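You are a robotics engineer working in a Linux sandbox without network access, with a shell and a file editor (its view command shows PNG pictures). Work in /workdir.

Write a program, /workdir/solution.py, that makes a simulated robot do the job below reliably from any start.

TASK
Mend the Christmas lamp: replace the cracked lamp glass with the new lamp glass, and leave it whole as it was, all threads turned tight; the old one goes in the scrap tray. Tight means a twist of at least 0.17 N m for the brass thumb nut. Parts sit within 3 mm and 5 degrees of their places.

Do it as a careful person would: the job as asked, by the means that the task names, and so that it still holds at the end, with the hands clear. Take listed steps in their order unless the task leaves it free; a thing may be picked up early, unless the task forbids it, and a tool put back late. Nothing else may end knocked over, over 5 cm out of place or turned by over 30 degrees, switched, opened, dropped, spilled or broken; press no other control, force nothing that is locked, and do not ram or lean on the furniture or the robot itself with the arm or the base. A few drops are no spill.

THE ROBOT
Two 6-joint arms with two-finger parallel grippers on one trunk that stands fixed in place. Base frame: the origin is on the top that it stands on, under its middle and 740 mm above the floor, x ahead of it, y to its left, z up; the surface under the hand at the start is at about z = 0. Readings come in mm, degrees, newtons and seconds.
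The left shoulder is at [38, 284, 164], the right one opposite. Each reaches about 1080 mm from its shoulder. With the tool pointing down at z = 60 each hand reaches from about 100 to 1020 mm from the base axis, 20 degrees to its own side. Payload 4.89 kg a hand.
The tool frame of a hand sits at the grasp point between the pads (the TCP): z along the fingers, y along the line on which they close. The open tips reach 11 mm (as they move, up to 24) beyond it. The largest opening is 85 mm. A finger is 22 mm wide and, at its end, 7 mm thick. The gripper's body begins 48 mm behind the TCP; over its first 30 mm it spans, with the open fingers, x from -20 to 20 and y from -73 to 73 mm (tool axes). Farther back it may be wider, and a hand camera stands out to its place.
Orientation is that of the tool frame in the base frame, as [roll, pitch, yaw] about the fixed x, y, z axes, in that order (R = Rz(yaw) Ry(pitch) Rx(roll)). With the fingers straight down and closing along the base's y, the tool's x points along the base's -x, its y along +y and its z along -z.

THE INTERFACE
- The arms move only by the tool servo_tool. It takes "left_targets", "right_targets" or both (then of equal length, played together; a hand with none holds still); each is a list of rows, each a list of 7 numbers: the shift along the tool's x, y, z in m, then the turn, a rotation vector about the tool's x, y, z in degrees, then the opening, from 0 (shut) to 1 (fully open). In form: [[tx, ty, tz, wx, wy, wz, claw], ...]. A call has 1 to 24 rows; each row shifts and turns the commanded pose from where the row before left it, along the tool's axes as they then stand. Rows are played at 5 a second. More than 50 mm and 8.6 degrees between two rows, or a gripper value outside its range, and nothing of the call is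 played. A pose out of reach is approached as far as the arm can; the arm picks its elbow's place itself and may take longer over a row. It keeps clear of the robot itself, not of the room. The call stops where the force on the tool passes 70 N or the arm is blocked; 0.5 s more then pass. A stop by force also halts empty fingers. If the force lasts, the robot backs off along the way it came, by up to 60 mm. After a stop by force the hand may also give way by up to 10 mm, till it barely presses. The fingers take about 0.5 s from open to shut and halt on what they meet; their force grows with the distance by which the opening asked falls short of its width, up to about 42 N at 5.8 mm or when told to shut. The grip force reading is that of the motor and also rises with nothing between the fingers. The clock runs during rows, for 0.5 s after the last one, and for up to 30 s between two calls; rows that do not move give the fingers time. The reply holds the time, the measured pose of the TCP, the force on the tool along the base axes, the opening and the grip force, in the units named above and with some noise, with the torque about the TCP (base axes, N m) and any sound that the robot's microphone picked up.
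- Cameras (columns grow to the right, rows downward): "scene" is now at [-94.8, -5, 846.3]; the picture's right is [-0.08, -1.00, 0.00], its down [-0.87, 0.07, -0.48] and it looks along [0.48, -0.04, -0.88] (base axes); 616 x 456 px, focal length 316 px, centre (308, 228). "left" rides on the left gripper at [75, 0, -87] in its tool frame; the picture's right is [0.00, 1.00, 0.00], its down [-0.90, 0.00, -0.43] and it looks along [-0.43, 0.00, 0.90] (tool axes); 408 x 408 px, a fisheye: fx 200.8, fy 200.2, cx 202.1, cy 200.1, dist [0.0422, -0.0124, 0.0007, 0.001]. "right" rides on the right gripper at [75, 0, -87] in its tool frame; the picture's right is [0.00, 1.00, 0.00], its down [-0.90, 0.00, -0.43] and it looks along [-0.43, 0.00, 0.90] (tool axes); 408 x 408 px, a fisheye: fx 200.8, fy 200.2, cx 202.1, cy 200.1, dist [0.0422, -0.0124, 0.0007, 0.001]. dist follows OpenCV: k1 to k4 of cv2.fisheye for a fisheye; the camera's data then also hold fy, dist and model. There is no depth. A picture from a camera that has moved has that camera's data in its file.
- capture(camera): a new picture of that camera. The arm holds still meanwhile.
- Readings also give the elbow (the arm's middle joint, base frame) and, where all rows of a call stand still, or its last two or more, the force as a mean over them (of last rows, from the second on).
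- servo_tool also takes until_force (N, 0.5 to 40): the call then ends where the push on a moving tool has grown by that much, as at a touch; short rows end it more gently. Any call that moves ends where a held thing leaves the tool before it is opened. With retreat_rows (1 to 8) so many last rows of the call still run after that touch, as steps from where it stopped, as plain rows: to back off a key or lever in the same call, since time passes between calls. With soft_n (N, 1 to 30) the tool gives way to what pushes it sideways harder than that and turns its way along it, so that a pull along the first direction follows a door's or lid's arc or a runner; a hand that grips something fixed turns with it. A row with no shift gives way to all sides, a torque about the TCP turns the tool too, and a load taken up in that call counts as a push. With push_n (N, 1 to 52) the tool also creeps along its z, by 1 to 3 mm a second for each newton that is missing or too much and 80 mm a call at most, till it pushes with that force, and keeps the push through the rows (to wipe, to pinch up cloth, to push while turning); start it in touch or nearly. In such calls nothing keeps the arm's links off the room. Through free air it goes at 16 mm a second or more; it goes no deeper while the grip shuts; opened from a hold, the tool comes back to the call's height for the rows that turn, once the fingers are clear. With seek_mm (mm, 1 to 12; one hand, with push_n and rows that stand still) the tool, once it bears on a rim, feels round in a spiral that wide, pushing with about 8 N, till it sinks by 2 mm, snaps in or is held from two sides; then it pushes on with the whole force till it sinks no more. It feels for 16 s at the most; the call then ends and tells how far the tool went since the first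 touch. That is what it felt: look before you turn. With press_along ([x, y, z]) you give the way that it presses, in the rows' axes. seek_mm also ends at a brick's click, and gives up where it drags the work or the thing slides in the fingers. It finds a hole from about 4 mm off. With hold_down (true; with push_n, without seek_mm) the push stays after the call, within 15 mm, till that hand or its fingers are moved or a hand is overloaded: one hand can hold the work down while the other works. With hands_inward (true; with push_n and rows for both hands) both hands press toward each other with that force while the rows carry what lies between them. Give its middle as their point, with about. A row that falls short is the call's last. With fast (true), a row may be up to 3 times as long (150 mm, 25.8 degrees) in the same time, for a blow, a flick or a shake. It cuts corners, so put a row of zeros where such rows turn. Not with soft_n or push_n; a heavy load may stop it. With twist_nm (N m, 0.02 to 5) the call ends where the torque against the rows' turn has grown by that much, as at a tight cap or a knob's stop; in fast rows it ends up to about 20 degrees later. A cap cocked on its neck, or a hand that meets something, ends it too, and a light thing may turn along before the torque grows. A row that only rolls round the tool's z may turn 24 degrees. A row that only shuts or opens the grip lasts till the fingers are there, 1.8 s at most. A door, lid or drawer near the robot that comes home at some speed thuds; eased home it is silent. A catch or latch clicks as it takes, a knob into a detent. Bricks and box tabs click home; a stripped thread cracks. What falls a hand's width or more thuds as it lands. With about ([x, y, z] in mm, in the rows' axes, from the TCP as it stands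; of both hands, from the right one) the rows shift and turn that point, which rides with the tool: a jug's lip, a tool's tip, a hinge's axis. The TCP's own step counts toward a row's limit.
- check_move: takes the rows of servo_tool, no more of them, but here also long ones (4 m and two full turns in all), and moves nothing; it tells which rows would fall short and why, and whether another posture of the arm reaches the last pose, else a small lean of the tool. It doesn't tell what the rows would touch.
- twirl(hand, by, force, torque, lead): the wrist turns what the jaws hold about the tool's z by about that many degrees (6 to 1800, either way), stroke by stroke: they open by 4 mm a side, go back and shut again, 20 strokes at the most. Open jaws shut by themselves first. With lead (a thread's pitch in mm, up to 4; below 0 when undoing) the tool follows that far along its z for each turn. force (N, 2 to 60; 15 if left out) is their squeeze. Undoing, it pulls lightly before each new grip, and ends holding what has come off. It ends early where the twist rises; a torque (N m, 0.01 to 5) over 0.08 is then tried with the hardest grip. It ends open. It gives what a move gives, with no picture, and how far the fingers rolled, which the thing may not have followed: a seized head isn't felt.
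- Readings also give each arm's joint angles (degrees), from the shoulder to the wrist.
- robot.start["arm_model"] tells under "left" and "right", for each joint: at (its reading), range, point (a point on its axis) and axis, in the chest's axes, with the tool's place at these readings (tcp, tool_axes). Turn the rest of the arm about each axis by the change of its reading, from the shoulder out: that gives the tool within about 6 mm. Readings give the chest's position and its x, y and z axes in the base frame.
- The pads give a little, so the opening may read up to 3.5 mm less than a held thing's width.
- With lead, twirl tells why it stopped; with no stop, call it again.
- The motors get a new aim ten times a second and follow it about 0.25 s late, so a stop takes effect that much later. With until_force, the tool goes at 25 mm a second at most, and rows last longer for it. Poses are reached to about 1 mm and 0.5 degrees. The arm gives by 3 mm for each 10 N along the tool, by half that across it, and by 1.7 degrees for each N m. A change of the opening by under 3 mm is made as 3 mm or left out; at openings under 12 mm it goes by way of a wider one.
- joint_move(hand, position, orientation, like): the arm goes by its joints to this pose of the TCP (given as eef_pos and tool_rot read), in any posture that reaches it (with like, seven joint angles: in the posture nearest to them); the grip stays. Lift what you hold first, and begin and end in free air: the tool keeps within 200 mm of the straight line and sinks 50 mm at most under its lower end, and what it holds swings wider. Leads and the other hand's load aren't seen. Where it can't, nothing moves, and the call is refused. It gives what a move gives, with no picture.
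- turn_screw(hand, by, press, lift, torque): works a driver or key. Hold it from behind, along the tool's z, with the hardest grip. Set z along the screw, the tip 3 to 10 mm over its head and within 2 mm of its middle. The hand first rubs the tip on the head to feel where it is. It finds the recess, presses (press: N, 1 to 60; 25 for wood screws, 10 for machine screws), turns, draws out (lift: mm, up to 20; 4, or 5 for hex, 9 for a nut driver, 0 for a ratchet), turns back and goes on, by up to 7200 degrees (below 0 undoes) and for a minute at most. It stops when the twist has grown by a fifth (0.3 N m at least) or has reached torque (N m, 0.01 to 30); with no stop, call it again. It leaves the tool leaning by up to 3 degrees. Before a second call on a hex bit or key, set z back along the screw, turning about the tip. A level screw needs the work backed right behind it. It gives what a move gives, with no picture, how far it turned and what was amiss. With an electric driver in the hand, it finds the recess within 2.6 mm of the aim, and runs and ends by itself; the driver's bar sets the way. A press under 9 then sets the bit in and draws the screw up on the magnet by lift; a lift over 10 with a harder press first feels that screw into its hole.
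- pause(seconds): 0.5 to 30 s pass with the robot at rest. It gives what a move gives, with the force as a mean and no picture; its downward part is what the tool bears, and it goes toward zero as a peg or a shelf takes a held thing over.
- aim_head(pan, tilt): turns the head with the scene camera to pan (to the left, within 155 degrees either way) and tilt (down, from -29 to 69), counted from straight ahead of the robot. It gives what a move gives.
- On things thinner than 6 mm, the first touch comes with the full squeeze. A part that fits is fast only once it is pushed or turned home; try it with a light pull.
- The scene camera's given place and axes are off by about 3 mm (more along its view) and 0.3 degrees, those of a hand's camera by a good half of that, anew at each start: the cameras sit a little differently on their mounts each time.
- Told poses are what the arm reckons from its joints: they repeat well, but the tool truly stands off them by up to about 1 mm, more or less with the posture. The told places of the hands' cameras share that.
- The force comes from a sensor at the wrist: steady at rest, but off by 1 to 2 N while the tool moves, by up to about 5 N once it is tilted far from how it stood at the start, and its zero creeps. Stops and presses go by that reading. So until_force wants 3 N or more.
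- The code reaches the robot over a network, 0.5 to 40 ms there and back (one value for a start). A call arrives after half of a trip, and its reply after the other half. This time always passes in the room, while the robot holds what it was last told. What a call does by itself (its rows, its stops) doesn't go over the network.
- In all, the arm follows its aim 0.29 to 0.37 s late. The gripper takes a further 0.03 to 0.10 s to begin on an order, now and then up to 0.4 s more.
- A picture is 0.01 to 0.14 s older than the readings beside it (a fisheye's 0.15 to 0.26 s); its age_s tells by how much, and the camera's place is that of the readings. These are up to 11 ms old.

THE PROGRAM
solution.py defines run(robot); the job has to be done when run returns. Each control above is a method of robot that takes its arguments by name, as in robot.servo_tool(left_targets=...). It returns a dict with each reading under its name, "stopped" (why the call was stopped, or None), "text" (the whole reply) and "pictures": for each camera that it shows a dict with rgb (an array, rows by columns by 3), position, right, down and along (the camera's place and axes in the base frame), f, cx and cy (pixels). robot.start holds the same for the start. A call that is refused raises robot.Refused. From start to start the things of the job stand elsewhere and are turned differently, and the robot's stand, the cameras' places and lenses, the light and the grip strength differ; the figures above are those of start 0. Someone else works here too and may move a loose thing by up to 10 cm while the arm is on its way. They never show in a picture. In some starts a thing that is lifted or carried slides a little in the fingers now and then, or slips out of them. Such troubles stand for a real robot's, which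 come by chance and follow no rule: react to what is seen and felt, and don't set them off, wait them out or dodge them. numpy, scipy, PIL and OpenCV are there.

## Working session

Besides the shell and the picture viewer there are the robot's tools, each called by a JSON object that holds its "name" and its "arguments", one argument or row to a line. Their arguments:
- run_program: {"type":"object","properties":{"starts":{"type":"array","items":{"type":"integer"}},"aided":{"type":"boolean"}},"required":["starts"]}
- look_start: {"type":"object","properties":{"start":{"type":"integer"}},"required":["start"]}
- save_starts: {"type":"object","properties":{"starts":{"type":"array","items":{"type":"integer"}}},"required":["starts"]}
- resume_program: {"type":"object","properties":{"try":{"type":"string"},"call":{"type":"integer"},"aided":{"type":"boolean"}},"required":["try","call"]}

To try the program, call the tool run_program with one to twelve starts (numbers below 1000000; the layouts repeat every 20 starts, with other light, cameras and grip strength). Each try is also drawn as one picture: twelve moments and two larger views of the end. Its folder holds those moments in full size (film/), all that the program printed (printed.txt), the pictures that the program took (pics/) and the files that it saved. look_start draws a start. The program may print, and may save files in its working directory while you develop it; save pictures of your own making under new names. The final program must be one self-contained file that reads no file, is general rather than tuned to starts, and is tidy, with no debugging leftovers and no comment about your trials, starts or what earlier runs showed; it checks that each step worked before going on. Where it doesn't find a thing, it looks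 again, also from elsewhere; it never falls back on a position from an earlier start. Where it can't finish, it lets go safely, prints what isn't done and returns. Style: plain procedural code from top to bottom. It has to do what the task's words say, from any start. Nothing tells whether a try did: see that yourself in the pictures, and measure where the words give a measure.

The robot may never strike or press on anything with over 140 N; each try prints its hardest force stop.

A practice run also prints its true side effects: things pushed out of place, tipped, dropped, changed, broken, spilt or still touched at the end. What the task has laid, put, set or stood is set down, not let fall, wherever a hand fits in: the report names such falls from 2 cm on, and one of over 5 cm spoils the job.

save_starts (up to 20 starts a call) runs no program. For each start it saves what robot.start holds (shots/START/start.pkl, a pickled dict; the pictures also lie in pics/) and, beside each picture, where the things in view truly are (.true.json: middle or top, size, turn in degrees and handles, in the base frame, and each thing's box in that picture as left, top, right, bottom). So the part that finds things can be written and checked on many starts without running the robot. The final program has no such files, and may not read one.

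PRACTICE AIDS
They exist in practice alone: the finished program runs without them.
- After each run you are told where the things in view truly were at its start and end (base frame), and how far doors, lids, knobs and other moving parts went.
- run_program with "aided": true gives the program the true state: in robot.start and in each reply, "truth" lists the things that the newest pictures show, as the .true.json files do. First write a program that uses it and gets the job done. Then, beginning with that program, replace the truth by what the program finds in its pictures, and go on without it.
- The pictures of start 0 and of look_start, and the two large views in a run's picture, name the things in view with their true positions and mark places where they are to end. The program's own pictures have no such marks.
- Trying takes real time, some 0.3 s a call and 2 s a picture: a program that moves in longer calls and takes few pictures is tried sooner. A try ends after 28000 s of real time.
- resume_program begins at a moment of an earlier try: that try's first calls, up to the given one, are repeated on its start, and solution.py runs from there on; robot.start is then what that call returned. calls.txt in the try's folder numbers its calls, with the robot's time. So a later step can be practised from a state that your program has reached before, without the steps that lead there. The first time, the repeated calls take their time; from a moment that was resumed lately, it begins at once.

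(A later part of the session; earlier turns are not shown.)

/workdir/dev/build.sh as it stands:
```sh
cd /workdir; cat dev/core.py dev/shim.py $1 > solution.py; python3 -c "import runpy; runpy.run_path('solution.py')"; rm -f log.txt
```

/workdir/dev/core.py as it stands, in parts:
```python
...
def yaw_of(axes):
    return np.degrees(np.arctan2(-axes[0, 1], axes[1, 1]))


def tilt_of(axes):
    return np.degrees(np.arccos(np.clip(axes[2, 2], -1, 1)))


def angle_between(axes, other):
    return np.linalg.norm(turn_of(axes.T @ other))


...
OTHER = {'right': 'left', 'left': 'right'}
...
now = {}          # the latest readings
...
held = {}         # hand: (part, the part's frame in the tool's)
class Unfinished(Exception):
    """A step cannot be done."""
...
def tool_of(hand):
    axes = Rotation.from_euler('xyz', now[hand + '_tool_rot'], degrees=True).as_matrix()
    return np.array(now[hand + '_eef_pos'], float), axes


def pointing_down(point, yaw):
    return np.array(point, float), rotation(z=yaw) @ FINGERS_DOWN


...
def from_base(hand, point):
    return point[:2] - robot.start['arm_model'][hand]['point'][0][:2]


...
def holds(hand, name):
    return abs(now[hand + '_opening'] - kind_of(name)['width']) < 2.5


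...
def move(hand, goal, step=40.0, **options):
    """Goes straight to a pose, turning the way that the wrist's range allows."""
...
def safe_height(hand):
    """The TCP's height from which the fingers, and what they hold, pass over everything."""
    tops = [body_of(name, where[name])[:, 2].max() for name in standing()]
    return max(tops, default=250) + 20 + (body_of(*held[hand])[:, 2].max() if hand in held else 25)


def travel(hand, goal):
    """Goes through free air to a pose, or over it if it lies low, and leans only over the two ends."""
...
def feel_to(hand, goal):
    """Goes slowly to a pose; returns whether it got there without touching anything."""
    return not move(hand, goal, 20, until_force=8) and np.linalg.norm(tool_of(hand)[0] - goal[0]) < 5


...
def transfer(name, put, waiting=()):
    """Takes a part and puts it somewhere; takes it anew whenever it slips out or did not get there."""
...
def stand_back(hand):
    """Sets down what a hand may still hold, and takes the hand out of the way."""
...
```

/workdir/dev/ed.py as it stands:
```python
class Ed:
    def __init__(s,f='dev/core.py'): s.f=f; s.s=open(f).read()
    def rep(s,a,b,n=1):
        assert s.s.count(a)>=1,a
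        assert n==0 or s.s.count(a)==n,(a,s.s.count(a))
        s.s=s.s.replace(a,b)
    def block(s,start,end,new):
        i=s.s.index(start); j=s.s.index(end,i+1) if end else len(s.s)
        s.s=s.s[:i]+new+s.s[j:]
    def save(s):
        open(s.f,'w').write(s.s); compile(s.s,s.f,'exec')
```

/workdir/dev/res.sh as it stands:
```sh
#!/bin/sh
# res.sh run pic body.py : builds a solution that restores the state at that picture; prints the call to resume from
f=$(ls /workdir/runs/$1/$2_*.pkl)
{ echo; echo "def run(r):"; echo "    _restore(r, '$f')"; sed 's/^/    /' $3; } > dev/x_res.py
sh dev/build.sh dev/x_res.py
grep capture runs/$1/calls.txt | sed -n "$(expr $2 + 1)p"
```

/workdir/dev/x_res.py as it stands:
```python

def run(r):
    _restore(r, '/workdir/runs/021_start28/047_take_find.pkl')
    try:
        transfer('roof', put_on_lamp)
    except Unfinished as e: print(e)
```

View /tmp/m.png

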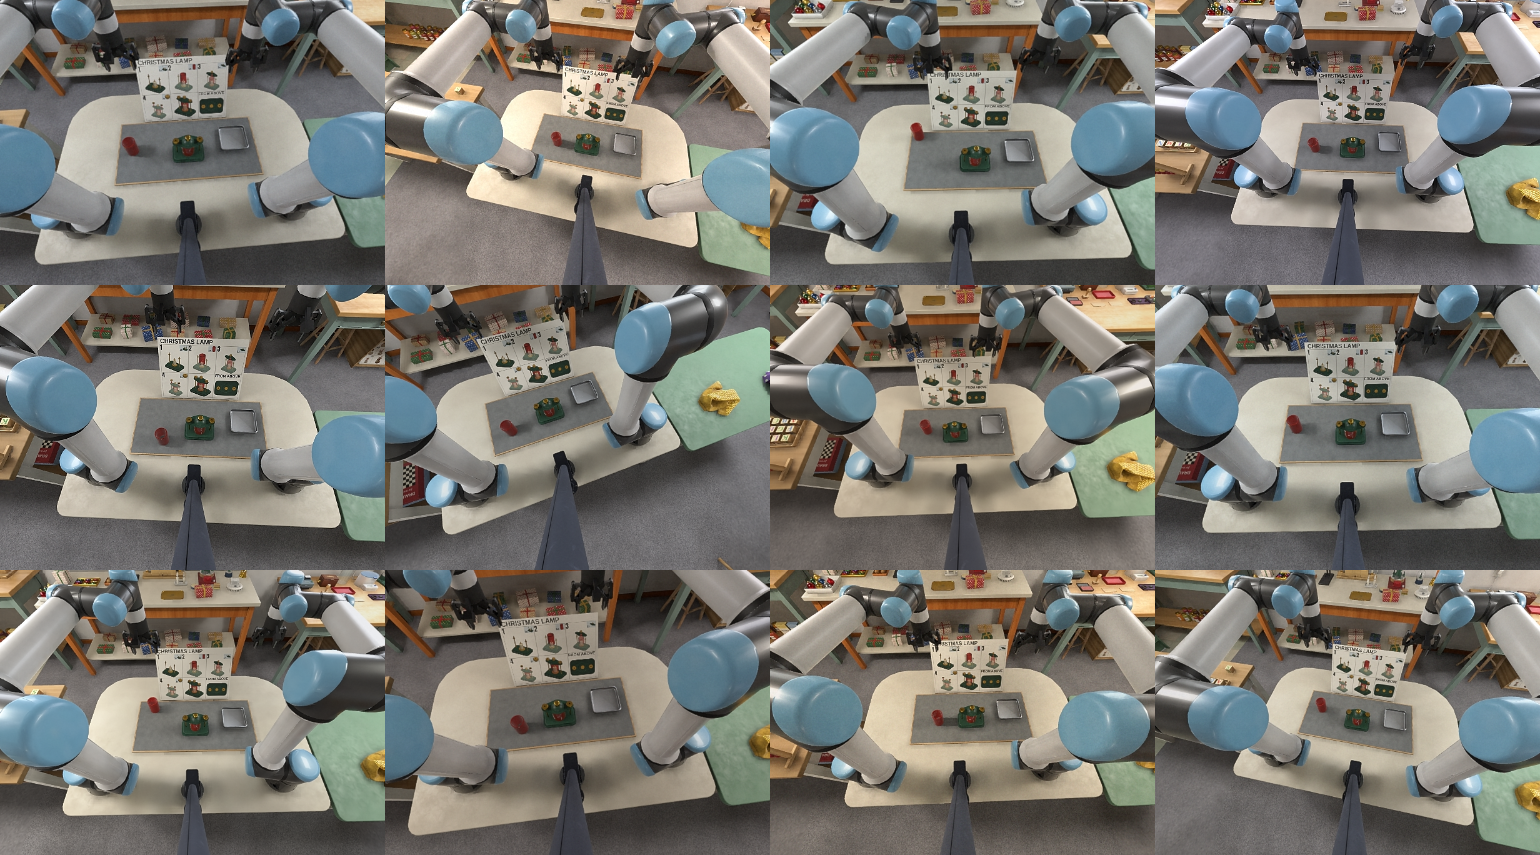

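View /workdir/runs/026_start42/film.png

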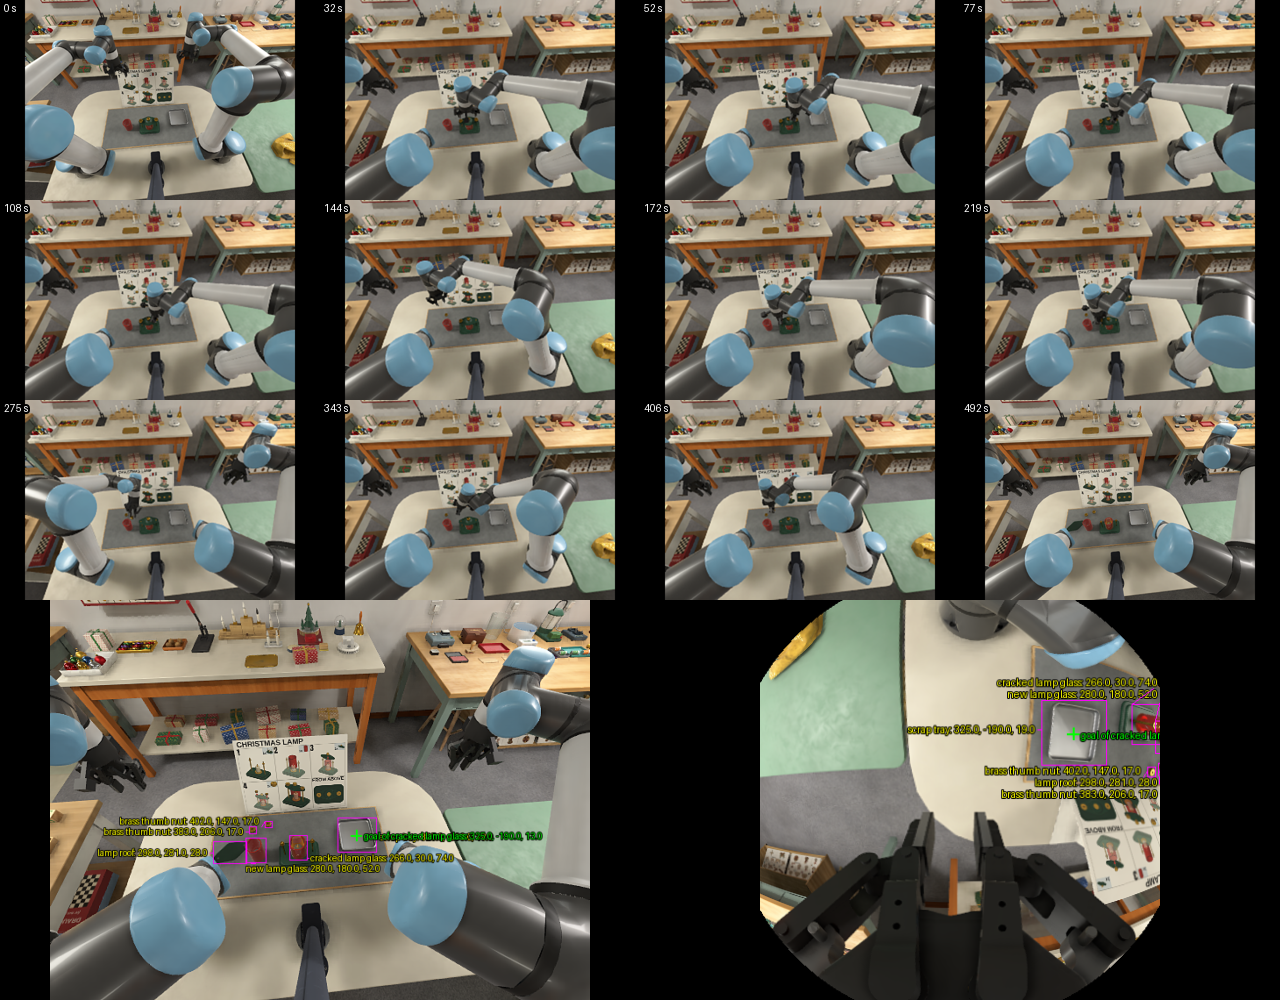

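```bash
cd /workdir && cat > /tmp/e.py <<'E'
import sys; sys.path.insert(0,'dev')
from ed import Ed
e=Ed()
e.rep("pointing_down([360, -460 * SIDE[hand], 350], 0)","pointing_down([560, -480 * SIDE[hand], 350], 0)")
e.rep("""    to_other_arm = 300 - (SIDE[hand] * joints[:, 1]).max()
""","""    to_other_arm = min(min(300 - SIDE[hand] * point[1], np.linalg.norm(from_base(OTHER[hand], point)) - 270)
                       for point in (tool[0], *joints))
""")
e.rep("""        if hand in held and not holds(hand, held[hand][0]):
""","""        if hand in held and (LOST in str(now['stopped']) or not holds(hand, held[hand][0])):
""")
e.rep("""SIDE = {'right': 1, 'left': -1}
""","""LOST = 'left the tool'    # in the reason for a stop, when a held thing has slipped out
SIDE = {'right': 1, 'left': -1}
""")
e.block("def travel(", "def feel_to(", '''def travel(hand, goal):
    """Goes through free air to a pose, or over it if it lies low; leans only near the ends, clear of the arm's base."""
    height, ends = safe_height(hand), []
    for point, axes in (tool_of(hand), goal):
        over, outward = np.array([*point[:2], max(point[2], height)]), from_base(hand, point)
        clear = over + np.r_[outward, 0] * max(250 / np.linalg.norm(outward) - 1, 0)
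        ends.append([(over, axes), (clear, axes)] + [pointing_down(clear, yaw_of(axes))] * int(tilt_of(axes) < 165))
    for way in ends[0] + ends[1][::-1]:
        point, axes = tool_of(hand)
        stopped = (np.linalg.norm(way[0] - point) > 3 or angle_between(way[1], axes) > 2) and move(hand, way)
        if stopped and (LOST not in stopped or move(hand, way)):
            raise Unfinished('the %s arm was stopped on its way: %s' % (hand, now['stopped']))


''')
e.save()
E
python3 /tmp/e.py && awk 'length>120 {print NR": "$0}' dev/core.py
for f in runs/0{1,2}*/log.txt; do grep -H "left the tool\|slid" $f | cut -c1-260 | sed 's/stopped in row/row/; s/the commanded pose is now the measured one//; s/runs.//; s/.log.txt//' ; done | head -50
```

```text
014_start13:  360      TEXT ['row 4 (right hand): the held thing left the tool; '] [362.8, 458.8, 351.5] [442.3, -58.4, 168.0]
014_start13:  377      TEXT ['row 4 (right hand): the held thing left the tool; '] [362.8, 458.8, 351.5] [442.5, -57.8, 176.5]
014_start14:  359      TEXT ['heard: thud', 'row 4 (right hand): the held thing left the tool; '] [362.0, 459.5, 349.2] [394.7, -16.3, 197.3]
014_start15:  121      TEXT ['heard: thud', 'row 4 (right hand): the held thing left the tool; '] [359.1, 459.7, 350.9] [375.8, 41.6, 202.6]
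015_start0:  525  TEXT ['heard: thud', 'row 4 (right hand): the held thing left the tool; '] [359.5, 459.5, 350.2] [418.5, 42.3, 198.8]
015_start0:  526  EXC Unfinished('the right arm was stopped on its way: row 4 (right hand): the held thing left the tool; ')
016_start0:  488    TEXT ['row 4 (left hand): the held thing left the tool; '] [392.5, 160.8, 232.9] [359.4, -460.2, 350.6]
016_start0:  578    TEXT ['row 4 (right hand): the held thing left the tool; '] [358.7, 460.3, 349.5] [428.5, -58.4, 195.9]
019_start24:  743    TEXT ['row 5 (left hand): the held thing left the tool; '] [381.9, 74.4, 174.7] [359.7, -460.2, 348.7]
021_start31:  178    TEXT ['heard: thud', 'row 4 (right hand): the held thing left the tool; '] [359.9, 460.5, 351.0] [380.1, -34.4, 201.2]
021_start31:  642      TEXT ['row 4 (left hand): the held thing left the tool; '] [344.1, 213.9, 87.5] [359.5, -460.5, 349.0]
021_start32:  486      TEXT ['row 5 (left hand): the held thing left the tool; '] [301.2, 191.5, 95.9] [359.9, -460.5, 350.8]
021_start34:  960      TEXT ['heard: thud', 'row 4 (left hand): the held thing left the tool; '] [335.5, 161.2, 204.1] [360.0, -460.1, 348.7]
026_start39:  752      TEXT ['heard: thud', 'row 11 (left hand): the held thing left the tool; '] [392.1, 291.8, 202.3] [360.2, -460.3, 349.6]
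026_start42:  484      TEXT ['the left upper arm leant on something, up to 18 N', 'heard: thud', 'row 3 (right hand): the held thing left the tool; '] [360.3, 459.7, 349.0] [257.5, 208.9, 217.0]
026_start42:  485      ! take Unfinished('the right arm was stopped on its way: row 3 (right hand): the held thing left the tool; ')
026_start42:  485    ! transfer Unfinished('the right arm was stopped on its way: row 3 (right hand): the held thing left the tool; ')
026_start45:  177      TEXT ['heard: thud', 'row 4 (right hand): the held thing left the tool; '] [359.7, 460.5, 350.9] [439.1, 28.3, 203.4]
026_start45:  221      TEXT ['row 5 (right hand): the held thing left the tool; '] [359.7, 460.5, 350.9] [453.0, -1.3, 73.1]
```

```bash
cd /workdir && cat > /tmp/b.py <<'E'
try:
    transfer('second nut', put_on_lamp)
except Unfinished as e: print(e)
for hand in SIDE: stand_back(hand)
E
sh dev/res.sh 026_start43 064 /tmp/b.py
```

```text
386 652.1 s capture
```

{"name": "resume_program", "arguments": {
  "try": "026_start43",
  "call": 386,
  "aided": true
}}

```text
start 43: the program ran to its end; ended at 975 s after 171 calls; force stops 0; side effects: none; picture: runs/027_start43/film.png
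truly, at the start (base frame, mm): new lamp glass middle [382.0, 254.0, 52.0], turned -34.0 degrees; lamp roof middle [315.0, -20.0, 135.0], turned -90.0 degrees; brass thumb nut middle [315.0, 30.0, 128.0], turned -90.0 degrees; brass thumb nut middle [315.0, -70.0, 128.0], turned -90.0 degrees; cracked lamp glass middle [315.0, -20.0, 74.0], turned -90.0 degrees; scrap tray top [375.0, -240.0, 13.0], turned -90.0 degrees; lamp leaflet middle [610.0, -20.0, 133.0], turned -90.0 degrees; scrap tray middle [375.0, -240.0, 19.0], turned -90.0 degrees; lamp foot middle [315.0, -20.0, 70.0], turned -90.0 degrees; grey project board middle [345.0, -20.0, 5.0], turned -90.0 degrees
truly, at the end (base frame, mm): new lamp glass middle [315.0, -20.0, 74.0], turned -74.0 degrees; lamp roof middle [316.0, -20.0, 135.0], turned -90.0 degrees; brass thumb nut middle [315.0, 30.0, 128.0], turned 11.0 degrees; brass thumb nut middle [315.0, -70.0, 128.0], turned 0.0 degrees; cracked lamp glass middle [379.0, -239.0, 56.0], turned -90.0 degrees; scrap tray top [375.0, -240.0, 13.0], turned -90.0 degrees
```

```bash
cd /workdir; grep -v "spot \(tray\|cracked\|new\)\|twist_of\|wind_back\|pic " runs/027_start43/log.txt | cut -c1-210 | head -70; ls runs | tail -3
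```

```text
  652  > transfer second nut
  652    > take second nut
  665      TEXT ["left hand out of reach, approached as far as the arm can: row 2 (row 2: the arm would meet the robot's body; short by 17.0 mm and 0.0 degrees)"] [234.4, 514.7, 198.1] [559.3, -479.8, 350.4]
  667      spot second nut True [142.8 499.5  12.4] yaw 144.7 tilt 90.0 q[0.81, 0.8, 0.8] err [ 0.1 -0.4 -0.6] yaw 0.0 ttilt 90
  667      grasp_pose [151.6 511.9  28.1] yaw -125 lean 20 [-0.3  0.  -0.9] room 280
  679      identify second nut [143.  499.1  12.7] moved [ 0.3 -0.4  0.3] tilt 88.9 q 0.77 n79 err [-0.  -0.6 -0.2] yaw 0.0 ttilt 90
  679      TEXT ["left hand out of reach, approached as far as the arm can: row 1 (row 1: the arm would meet the robot's body; short by 5.0 mm and 2.0 degrees)"] [156.8, 520.6, 57.7] [559.5, -479.5, 350.4]
  681      feel_to STOP short left [-1.  -1.9 -5.5] at [156.8 520.6  57.7] F [0.1, 1.3, 1.8] T [-0.09, -0.02, 0.05]
  696      TEXT ["left hand out of reach, approached as far as the arm can: row 14 (row 14: the arm would meet the robot's body; short by 5.0 mm and 8.0 degrees)"] [240.7, 482.9, 198.5] [559.5, -479.5, 350.4]
  699      TEXT ["left hand out of reach, approached as far as the arm can: row 1 (row 1: the arm would meet the robot's body; short by 5.0 mm and 8.0 degrees)"] [240.7, 482.9, 198.6] [559.5, -479.5, 350.4]
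  701      spot second nut True [143.2 499.8  12.7] yaw 148.6 tilt 88.9 q[0.93] err [ 0.4  0.  -0.2] yaw 0.0 ttilt 90
  701      grasp_pose [151.6 512.2  28.8] yaw -124 lean 19 [-0.3 -0.  -0.9] room 283
  716      TEXT ["left hand out of reach, approached as far as the arm can: row 3 (row 3: the arm would meet the robot's body; short by 8.0 mm and 0.0 degrees)"] [158.9, 523.8, 68.9] [559.5, -479.5, 350.4]
  718      feel_to STOP short left [-0.9 -2.3 -7. ] at [158.9 523.8  68.9] F [-0.8, 1.0, 1.3] T [-0.08, -0.13, 0.07]
  729      TEXT ['left hand out of reach, approached as far as the arm can: row 20 (row 20: joint 6 at its end (1 is at the shoulder); short by 0.0 mm and 5.0 degrees)'] [289.3, 519.4, 198.5] [559.6, -479.5, 35
  733      TEXT ["left hand out of reach, approached as far as the arm can: row 12 (row 12: the arm would meet the robot's body; short by 3.0 mm and 4.0 degrees)"] [240.0, 497.7, 199.4] [559.6, -479.6, 350.4]
  742      spot second nut True [142.8 499.3  12.7] yaw 148.9 tilt 88.9 q[0.78, 0.81, 0.78] err [-0.  -0.5 -0.2] yaw 0.0 ttilt 90
  742      grasp_pose [153.8 515.6  28.1] yaw 56 lean 34 [ 0.6  0.  -0.8] room 292
  756      identify second nut [142.4 499.3  12.2] moved [-0.4  0.  -0.5] tilt 89.6 q 0.83 n79 err [-0.5 -0.4 -0.8] yaw 0.0 ttilt 90
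  762      TEXT ['left hand out of reach, approached as far as the arm can: row 22 (row 22: joint 6 at its end (1 is at the shoulder); short by 1.0 mm and 3.0 degrees)'] [291.5, 515.4, 198.7] [559.6, -479.5, 35
  767      TEXT ["left hand out of reach, approached as far as the arm can: row 12 (row 12: the arm would meet the robot's body; short by 2.0 mm and 4.0 degrees)"] [241.4, 494.0, 199.5] [559.6, -479.5, 350.4]
  770      TEXT ["left hand out of reach, approached as far as the arm can: row 1 (row 1: the arm would meet the robot's body; short by 5.0 mm and 8.0 degrees)"] [241.4, 494.0, 199.4] [559.6, -479.5, 350.4]
  772      spot second nut True [143.5 499.3  12.2] yaw -109.6 tilt 89.6 q[0.88, 0.88, 0.85] err [ 0.5 -0.3 -0.8] yaw 0.0 ttilt 90
  772      grasp_pose [151.3 512.5  28.5] yaw -122 lean 20 [-0.3  0.  -0.9] room 286
  788      TEXT ["left hand out of reach, approached as far as the arm can: row 3 (row 3: the arm would meet the robot's body; short by 14.0 mm and 0.0 degrees)"] [159.4, 527.8, 74.9] [559.6, -479.5, 350.4]
  789      feel_to STOP short left [ -2.6  -4.9 -13.5] at [159.4 527.8  74.9] F [-0.5, 0.5, 2.7] T [0.04, -0.12, 0.07]
  804      TEXT ["left hand out of reach, approached as far as the arm can: row 13 (row 13: the arm would meet the robot's body; short by 5.0 mm and 8.0 degrees)"] [242.7, 486.3, 198.8] [559.6, -479.6, 350.4]
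  808      TEXT ["left hand out of reach, approached as far as the arm can: row 1 (row 1: the arm would meet the robot's body; short by 5.0 mm and 8.0 degrees)"] [242.8, 486.3, 198.8] [559.6, -479.6, 350.4]
  809      spot second nut True [143.3 499.6  12.2] yaw -110.0 tilt 89.6 q[0.9, 0.93, 0.93] err [ 0.3 -0.1 -0.8] yaw 0.0 ttilt 90
  809      grasp_pose [153.9 517.   28. ] yaw 57 lean 35 [ 0.6 -0.  -0.8] room 293
  824      identify second nut [142.8 499.3  12.2] moved [-0.4 -0.3  0.1] tilt 90.0 q 0.77 n79 err [-0.1 -0.4 -0.8] yaw 0.0 ttilt 90
  828      lower over 0.0 off [-0.2  0.1] at [153.9 516.6  28. ] F [-0.7, 0.9, 2.4] T [0.06, -0.18, 0.11]
  832    > put_aside left
  832      aside_pose [447.5  70.5  39.9] yaw -60 lean 20 arm 73 hand 36
  842      aside_pose [447.5  70.5  39.9] yaw -60 lean 20 arm 73 hand 36
  854      lower over -0.5 off [ 0. -1.] at [447.5  69.5  39.4] F [-0.6, 0.8, 1.0] T [-0.08, -0.06, 0.01]
  856    > take second nut
  866      identify second nut [443.1  71.3   9. ] moved [0. 0. 0.] tilt 0.0 q 1.00 n4 err [ 0.1  0.3 -0.5] yaw 0.0 ttilt 0
  866      spot second nut True [443.1  71.3   9. ] yaw -6.2 tilt 0.0 q[] err [ 0.1  0.3 -0.5] yaw 0.0 ttilt 0
  866      grasp_pose [443.1  71.3  37. ] yaw 54 lean 0 [ 0.  0. -1.] room 25
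  874      identify second nut [443.3  71.2   9. ] moved [ 0.1 -0.1  0. ] tilt 0.0 q 0.83 n79 err [ 0.3  0.2 -0.5] yaw 0.0 ttilt 0
  882      lower over 0.9 off [ 0.1 -0.5] at [443.4  70.7  37.9] F [-0.4, 0.2, -0.2] T [-0.05, -0.08, 0.02]
  885      see_hold 0.52 hold [-0.2 -0.2 29. ] tilt 179.6 q[0.88, 0.9, 0.92] err [-0.5 -0.3 -0.5] yaw 0.0 ttilt 0
  887    > put_on_lamp right
  890      spot lamp True [314.1 -19.4   9. ] yaw 89.7 tilt 0.0 q[0.95] err [-0.9  0.6  0. ] yaw -0.3 ttilt 0
  894      see_hold 0.16 hold [-0.1 -0.1 29. ] tilt 179.6 q[0.88, 0.92, 0.95] err [-0.8  0.7  0.5] yaw 0.0 ttilt 1
  902      lower over 0.2 off [ 0.1 -0.2] at [314.4  30.3 156.2] F [-0.7, 0.8, 0.3] T [-0.09, -0.13, 0.04]
  902      > screw_tight right second nut
  968      locate second nut [314.4  30.4 121. ] moved [ 0.  -0.2  0. ] yaw -0.0 tilt 0.0 q[0.89, 0.91, 0.87] err [-0.6  0.4  0.5] yaw 0.0 ttilt 0
  968      sits second nut True
026_start46
026_start47
027_start43
```

```bash
cd /workdir && cp dev/core.py dev/core_v7.py && sh dev/build.sh dev/x_slip.py && wc -l solution.py
```

```text
1277 solution.py
```

{"name": "run_program", "arguments": {
  "starts": [48,49,50,51,52,53,54,55,56,57],
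  "aided": true
}}

```text
start 48: the program ran to its end; ended at 863 s after 552 calls; force stops 0; side effects: none; picture: runs/028_start48/film.png
truly, at the start (base frame, mm): new lamp glass middle [335.0, 146.0, 52.0], turned -125.0 degrees; lamp roof middle [315.0, -70.0, 135.0], turned -90.0 degrees; brass thumb nut middle [315.0, -20.0, 128.0], turned -90.0 degrees; brass thumb nut middle [315.0, -120.0, 128.0], turned -90.0 degrees; cracked lamp glass middle [315.0, -70.0, 74.0], turned -90.0 degrees; scrap tray top [375.0, -290.0, 13.0], turned -90.0 degrees; lamp leaflet middle [610.0, -70.0, 133.0], turned -90.0 degrees; scrap tray middle [375.0, -290.0, 19.0], turned -90.0 degrees; lamp foot middle [315.0, -70.0, 70.0], turned -90.0 degrees; grey project board middle [345.0, -70.0, 5.0], turned -90.0 degrees
truly, at the end (base frame, mm): new lamp glass middle [315.0, -70.0, 74.0], turned -143.0 degrees; lamp roof middle [315.0, -70.0, 135.0], turned -91.0 degrees; brass thumb nut middle [315.0, -20.0, 128.0], turned 0.0 degrees; brass thumb nut middle [314.0, -120.0, 128.0], turned -133.0 degrees; cracked lamp glass middle [373.0, -290.0, 56.0], turned -105.0 degrees; scrap tray top [375.0, -290.0, 13.0], turned -90.0 degrees; scrap tray middle [375.0, -290.0, 19.0], turned -90.0 degrees
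The first nut slipped out of the fingers; taking it again.
The second nut slipped out of the fingers; taking it again.
The lamp is mended.

start 49: the program ran to its end; ended at 1045 s after 666 calls; force stops 0; side effects: none; picture: runs/028_start49/film.png
truly, at the start (base frame, mm): new lamp glass middle [270.0, 63.0, 52.0], turned 43.0 degrees; lamp roof middle [265.0, -70.0, 135.0], turned -90.0 degrees; brass thumb nut middle [265.0, -20.0, 128.0], turned -90.0 degrees; brass thumb nut middle [265.0, -120.0, 128.0], turned -90.0 degrees; cracked lamp glass middle [265.0, -70.0, 74.0], turned -90.0 degrees; scrap tray top [325.0, -290.0, 13.0], turned -90.0 degrees; lamp leaflet middle [560.0, -70.0, 133.0], turned -90.0 degrees; scrap tray middle [325.0, -290.0, 19.0], turned -90.0 degrees; grey project board middle [295.0, -70.0, 5.0], turned -90.0 degrees; lamp foot middle [265.0, -70.0, 70.0], turned -90.0 degrees
truly, at the end (base frame, mm): new lamp glass middle [265.0, -70.0, 74.0], turned 34.0 degrees; lamp roof middle [265.0, -70.0, 135.0], turned -90.0 degrees; brass thumb nut middle [265.0, -20.0, 128.0], turned -71.0 degrees; brass thumb nut middle [265.0, -120.0, 128.0], turned -104.0 degrees; cracked lamp glass middle [328.0, -291.0, 56.0], turned 37.0 degrees; scrap tray top [325.0, -290.0, 13.0], turned -90.0 degrees
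LEFT
The roof slipped out of the fingers; taking it again.
The cracked glass slipped out of the fingers; taking it again.
The cracked glass slipped out of the fingers; taking it again.
The roof slipped out of the fingers; taking it again.
The first nut slipped out of the fingers; taking it again.
The lamp is mended.

start 50: the program ran to its end; ended at 514 s after 290 calls; force stops 0; side effects: xl cracked on the floor; picture: runs/028_start50/film.png
truly, at the start (base frame, mm): new lamp glass middle [474.0, 215.0, 52.0], turned 125.0 degrees; lamp roof middle [315.0, -70.0, 135.0], turned -90.0 degrees; brass thumb nut middle [315.0, -20.0, 128.0], turned -90.0 degrees; brass thumb nut middle [315.0, -120.0, 128.0], turned -90.0 degrees; cracked lamp glass middle [315.0, -70.0, 74.0], turned -90.0 degrees; scrap tray top [375.0, -290.0, 13.0], turned -90.0 degrees; lamp leaflet middle [613.0, -61.0, 133.0], turned -91.0 degrees; scrap tray middle [375.0, -290.0, 19.0], turned -90.0 degrees; lamp foot middle [315.0, -70.0, 70.0], turned -90.0 degrees; grey project board middle [345.0, -70.0, 5.0], turned -90.0 degrees
truly, at the end (base frame, mm): new lamp glass middle [474.0, 215.0, 52.0], turned 125.0 degrees; lamp roof middle [254.0, 113.0, 29.0], turned -90.0 degrees; brass thumb nut middle [373.0, 93.0, 17.0], turned 35.0 degrees; brass thumb nut middle [433.0, 92.0, 17.0], turned 44.0 degrees; cracked lamp glass middle [1098.0, 353.0, -712.0], turned 133.0 degrees; scrap tray top [375.0, -290.0, 13.0], turned -90.0 degrees; scrap tray middle [375.0, -290.0, 19.0], turned -90.0 degrees
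LEFT
The roof slipped out of the fingers; taking it again.
The cracked glass slipped out of the fingers; taking it again.
Stopped: the cracked glass cannot be found.
Not done: put the cracked glass in the tray.
Not done: put the new glass in.
Not done: put the roof back.
Not done: screw the first nut tight.
Not done: screw the second nut tight.

start 51: the program ran to its end; ended at 1183 s after 734 calls; force stops 0; side effects: none; picture: runs/028_start51/film.png
truly, at the start (base frame, mm): new lamp glass middle [273.0, 200.0, 52.0], turned 81.0 degrees; lamp roof middle [265.0, -20.0, 135.0], turned -90.0 degrees; brass thumb nut middle [265.0, 30.0, 128.0], turned -90.0 degrees; brass thumb nut middle [265.0, -70.0, 128.0], turned -90.0 degrees; cracked lamp glass middle [265.0, -20.0, 74.0], turned -90.0 degrees; scrap tray top [325.0, -240.0, 13.0], turned -90.0 degrees; lamp leaflet middle [560.0, -20.0, 133.0], turned -90.0 degrees; scrap tray middle [325.0, -240.0, 19.0], turned -90.0 degrees
truly, at the end (base frame, mm): new lamp glass middle [265.0, -20.0, 74.0], turned -165.0 degrees; lamp roof middle [266.0, -20.0, 135.0], turned -90.0 degrees; brass thumb nut middle [265.0, 30.0, 128.0], turned 45.0 degrees; brass thumb nut middle [265.0, -70.0, 128.0], turned 155.0 degrees; cracked lamp glass middle [328.0, -241.0, 56.0], turned -91.0 degrees; scrap tray top [325.0, -240.0, 13.0], turned -90.0 degrees
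The first nut slipped out of the fingers; taking it again.
The first nut slipped out of the fingers; taking it again.
The second nut slipped out of the fingers; taking it again.
The new glass slipped out of the fingers; taking it again.
The new glass slipped out of the fingers; taking it again.
The roof slipped out of the fingers; taking it again.
The lamp is mended.

start 52: the program ran to its end; ended at 1051 s after 682 calls; force stops 0; side effects: none; picture: runs/028_start52/film.png
truly, at the start (base frame, mm): new lamp glass middle [211.0, 154.0, 52.0], turned -119.0 degrees; lamp roof middle [265.0, -20.0, 135.0], turned -90.0 degrees; brass thumb nut middle [265.0, 30.0, 128.0], turned -90.0 degrees; brass thumb nut middle [265.0, -70.0, 128.0], turned -90.0 degrees; cracked lamp glass middle [265.0, -20.0, 74.0], turned -90.0 degrees; scrap tray top [325.0, -240.0, 13.0], turned -90.0 degrees; lamp leaflet middle [560.0, -20.0, 133.0], turned -90.0 degrees; scrap tray middle [325.0, -240.0, 19.0], turned -90.0 degrees
truly, at the end (base frame, mm): new lamp glass middle [265.0, -21.0, 74.0], turned -131.0 degrees; lamp roof middle [266.0, -20.0, 135.0], turned -90.0 degrees; brass thumb nut middle [265.0, 30.0, 128.0], turned -32.0 degrees; brass thumb nut middle [265.0, -70.0, 128.0], turned -17.0 degrees; cracked lamp glass middle [328.0, -240.0, 56.0], turned -90.0 degrees; scrap tray top [325.0, -240.0, 13.0], turned -90.0 degrees
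The second nut slipped out of the fingers; taking it again.
The second nut slipped out of the fingers; taking it again.
The second nut slipped out of the fingers; taking it again.
The first nut slipped out of the fingers; taking it again.
The second nut slipped out of the fingers; taking it again.
The lamp is mended.

start 53: the program ran to its end; ended at 804 s after 517 calls; force stops 0; side effects: none; picture: runs/028_start53/film.png
truly, at the start (base frame, mm): new lamp glass middle [287.0, 197.0, 52.0], turned 56.0 degrees; lamp roof middle [315.0, -20.0, 135.0], turned -90.0 degrees; brass thumb nut middle [315.0, 30.0, 128.0], turned -90.0 degrees; brass thumb nut middle [315.0, -70.0, 128.0], turned -90.0 degrees; cracked lamp glass middle [315.0, -20.0, 74.0], turned -90.0 degrees; scrap tray top [375.0, -240.0, 13.0], turned -90.0 degrees; scrap tray middle [375.0, -240.0, 19.0], turned -90.0 degrees; lamp leaflet middle [610.0, -20.0, 133.0], turned -90.0 degrees; lamp foot middle [315.0, -20.0, 70.0], turned -90.0 degrees; grey project board middle [345.0, -20.0, 5.0], turned -90.0 degrees
truly, at the end (base frame, mm): new lamp glass middle [315.0, -20.0, 74.0], turned 34.0 degrees; lamp roof middle [315.0, -20.0, 135.0], turned -90.0 degrees; brass thumb nut middle [315.0, 30.0, 128.0], turned -43.0 degrees; brass thumb nut middle [315.0, -70.0, 128.0], turned -47.0 degrees; cracked lamp glass middle [378.0, -240.0, 56.0], turned -84.0 degrees; scrap tray top [375.0, -240.0, 13.0], turned -90.0 degrees
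The cracked glass slipped out of the fingers; taking it again.
The first nut slipped out of the fingers; taking it again.
The first nut slipped out of the fingers; taking it again.
The lamp is mended.

start 54: the program ran to its end; ended at 908 s after 563 calls; force stops 0; side effects: none; picture: runs/028_start54/film.png
truly, at the start (base frame, mm): new lamp glass middle [301.0, 196.0, 52.0], turned -11.0 degrees; lamp roof middle [265.0, 30.0, 135.0], turned -90.0 degrees; brass thumb nut middle [265.0, 80.0, 128.0], turned -90.0 degrees; brass thumb nut middle [265.0, -20.0, 128.0], turned -90.0 degrees; cracked lamp glass middle [265.0, 30.0, 74.0], turned -90.0 degrees; scrap tray top [325.0, -190.0, 13.0], turned -90.0 degrees; lamp leaflet middle [560.0, 30.0, 133.0], turned -90.0 degrees; scrap tray middle [325.0, -190.0, 19.0], turned -90.0 degrees; grey project board middle [295.0, 30.0, 5.0], turned -90.0 degrees; lamp foot middle [265.0, 30.0, 70.0], turned -90.0 degrees
truly, at the end (base frame, mm): new lamp glass middle [264.0, 29.0, 74.0], turned -58.0 degrees; lamp roof middle [265.0, 30.0, 135.0], turned -90.0 degrees; brass thumb nut middle [264.0, 80.0, 128.0], turned -145.0 degrees; brass thumb nut middle [265.0, -20.0, 128.0], turned -81.0 degrees; cracked lamp glass middle [323.0, -190.0, 56.0], turned -74.0 degrees; scrap tray top [325.0, -190.0, 13.0], turned -90.0 degrees
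LEFT
The cracked glass slipped out of the fingers; taking it again.
The new glass slipped out of the fingers; taking it again.
The first nut slipped out of the fingers; taking it again.
The lamp is mended.

start 55: the program ran to its end; ended at 824 s after 527 calls; force stops 0; side effects: none; picture: runs/028_start55/film.png
truly, at the start (base frame, mm): new lamp glass middle [360.0, 245.0, 52.0], turned 142.0 degrees; lamp roof middle [315.0, -20.0, 135.0], turned -90.0 degrees; brass thumb nut middle [315.0, 30.0, 128.0], turned -90.0 degrees; brass thumb nut middle [315.0, -70.0, 128.0], turned -90.0 degrees; cracked lamp glass middle [315.0, -20.0, 74.0], turned -90.0 degrees; scrap tray top [375.0, -240.0, 13.0], turned -90.0 degrees; scrap tray middle [375.0, -240.0, 19.0], turned -90.0 degrees; lamp leaflet middle [613.0, -25.0, 133.0], turned -90.0 degrees; grey project board middle [345.0, -20.0, 5.0], turned -90.0 degrees; lamp foot middle [315.0, -20.0, 70.0], turned -90.0 degrees
truly, at the end (base frame, mm): new lamp glass middle [315.0, -20.0, 74.0], turned 104.0 degrees; lamp roof middle [315.0, -20.0, 135.0], turned -90.0 degrees; brass thumb nut middle [315.0, 29.0, 128.0], turned -112.0 degrees; brass thumb nut middle [315.0, -71.0, 128.0], turned -126.0 degrees; cracked lamp glass middle [379.0, -241.0, 56.0], turned -73.0 degrees; scrap tray top [375.0, -240.0, 13.0], turned -90.0 degrees
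The second nut slipped out of the fingers; taking it again.
The cracked glass slipped out of the fingers; taking it again.
The second nut slipped out of the fingers; taking it again.
The lamp is mended.

start 56: the program ran to its end; ended at 1091 s after 672 calls; force stops 0; side effects: none; picture: runs/028_start56/film.png
truly, at the start (base frame, mm): new lamp glass middle [444.0, 214.0, 52.0], turned -77.0 degrees; lamp roof middle [315.0, -20.0, 135.0], turned -90.0 degrees; brass thumb nut middle [315.0, 30.0, 128.0], turned -90.0 degrees; brass thumb nut middle [315.0, -70.0, 128.0], turned -90.0 degrees; cracked lamp glass middle [315.0, -20.0, 74.0], turned -90.0 degrees; scrap tray top [375.0, -240.0, 13.0], turned -90.0 degrees; lamp leaflet middle [610.0, -20.0, 133.0], turned -90.0 degrees; scrap tray middle [375.0, -240.0, 19.0], turned -90.0 degrees; grey project board middle [345.0, -20.0, 5.0], turned -90.0 degrees; lamp foot middle [315.0, -20.0, 70.0], turned -90.0 degrees
truly, at the end (base frame, mm): new lamp glass middle [315.0, -21.0, 74.0], turned 55.0 degrees; lamp roof middle [316.0, -20.0, 135.0], turned -90.0 degrees; brass thumb nut middle [315.0, 30.0, 128.0], turned -82.0 degrees; brass thumb nut middle [315.0, -70.0, 128.0], turned 63.0 degrees; cracked lamp glass middle [379.0, -240.0, 56.0], turned -90.0 degrees; scrap tray top [375.0, -240.0, 13.0], turned -90.0 degrees
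The first nut slipped out of the fingers; taking it again.
The new glass slipped out of the fingers; taking it again.
The first nut slipped out of the fingers; taking it again.
The first nut slipped out of the fingers; taking it again.
The first nut slipped out of the fingers; taking it again.
The first nut slipped out of the fingers; taking it again.
The lamp is mended.

start 57: the program ran to its end; ended at 882 s after 543 calls; force stops 0; side effects: none; picture: runs/028_start57/film.png
truly, at the start (base frame, mm): new lamp glass middle [231.0, 201.0, 52.0], turned 69.0 degrees; lamp roof middle [265.0, 30.0, 135.0], turned -90.0 degrees; brass thumb nut middle [265.0, 80.0, 128.0], turned -90.0 degrees; brass thumb nut middle [265.0, -20.0, 128.0], turned -90.0 degrees; cracked lamp glass middle [265.0, 30.0, 74.0], turned -90.0 degrees; scrap tray top [325.0, -190.0, 13.0], turned -90.0 degrees; lamp leaflet middle [560.0, 30.0, 133.0], turned -90.0 degrees; scrap tray middle [325.0, -190.0, 19.0], turned -90.0 degrees
truly, at the end (base frame, mm): new lamp glass middle [265.0, 30.0, 74.0], turned 46.0 degrees; lamp roof middle [265.0, 30.0, 135.0], turned -90.0 degrees; brass thumb nut middle [266.0, 80.0, 128.0], turned 14.0 degrees; brass thumb nut middle [265.0, -20.0, 128.0], turned -97.0 degrees; cracked lamp glass middle [328.0, -190.0, 56.0], turned -91.0 degrees; scrap tray top [325.0, -190.0, 13.0], turned -90.0 degrees
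LEFT
The first nut slipped out of the fingers; taking it again.
The first nut slipped out of the fingers; taking it again.
The lamp is mended.
```

```bash
cd /workdir; grep -n "INJECT\|TEXT" runs/028_start50/log.txt | cut -c1-220 | head; echo; for d in runs/028_start*; do echo "$d inj $(grep -c INJECT $d/log.txt) real $(grep TEXT $d/log.txt | grep -c 'left the tool') leant $(grep -c leant $d/log.txt) reach $(grep -c 'out of reach' $d/log.txt) STOP $(grep -c 'feel_to STOP' $d/log.txt) twists $(grep -A1 twist_of $d/log.txt | grep -B1 'pic' | grep twist_of | awk '{print $3}' | tr '\n' ' ')"; done; grep -h TEXT runs/028_start*/log.txt | sed 's/^ *[0-9]* *//; s/\] \[.*//; s/[0-9.]\+/N/g' | cut -c1-170 | sort | uniq -c | sort -rn | head -20
```

```text
91:  270    INJECT roof [  0.7   0.6 192.9]
146:  351    INJECT cracked glass [ 18.  -28.  223.9]
178:  416      TEXT ['heard: thud'] [559.7, 478.8, 352.2] [323.7, 165.5, 176.1]
179:  417      TEXT ['heard: thud'] [559.7, 478.8, 352.2] [323.3, 165.9, 176.5]

runs/028_start48 inj 2 real 0 leant 0 reach 0 STOP 0 twists 0.30 0.32 
runs/028_start49 inj 3 real 2 leant 0 reach 0 STOP 0 twists 0.30 0.29 
runs/028_start50 inj 2 real 0 leant 0 reach 0 STOP 0 twists 
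runs/028_start51 inj 2 real 4 leant 0 reach 0 STOP 0 twists 0.27 0.32 
runs/028_start52 inj 3 real 2 leant 0 reach 0 STOP 0 twists 0.30 0.30 
runs/028_start53 inj 2 real 1 leant 0 reach 0 STOP 0 twists 0.31 0.29 
runs/028_start54 inj 3 real 0 leant 0 reach 0 STOP 0 twists 0.29 0.36 
runs/028_start55 inj 3 real 0 leant 0 reach 0 STOP 0 twists 0.31 0.26 
runs/028_start56 inj 3 real 3 leant 0 reach 0 STOP 0 twists 0.29 0.28 
runs/028_start57 inj 2 real 0 leant 0 reach 0 STOP 0 twists 0.33 0.39 
     18 TEXT ['heard: thud'
      9 TEXT ['stopped in row N (right hand): the held thing left the tool; the commanded pose is now the measured one'
      2 TEXT ['heard: thud', 'stopped in row N (right hand): the held thing left the tool; the commanded pose is now the measured one'
      1 TEXT ['stopped in row N (left hand): the held thing left the tool; the commanded pose is now the measured one'
```

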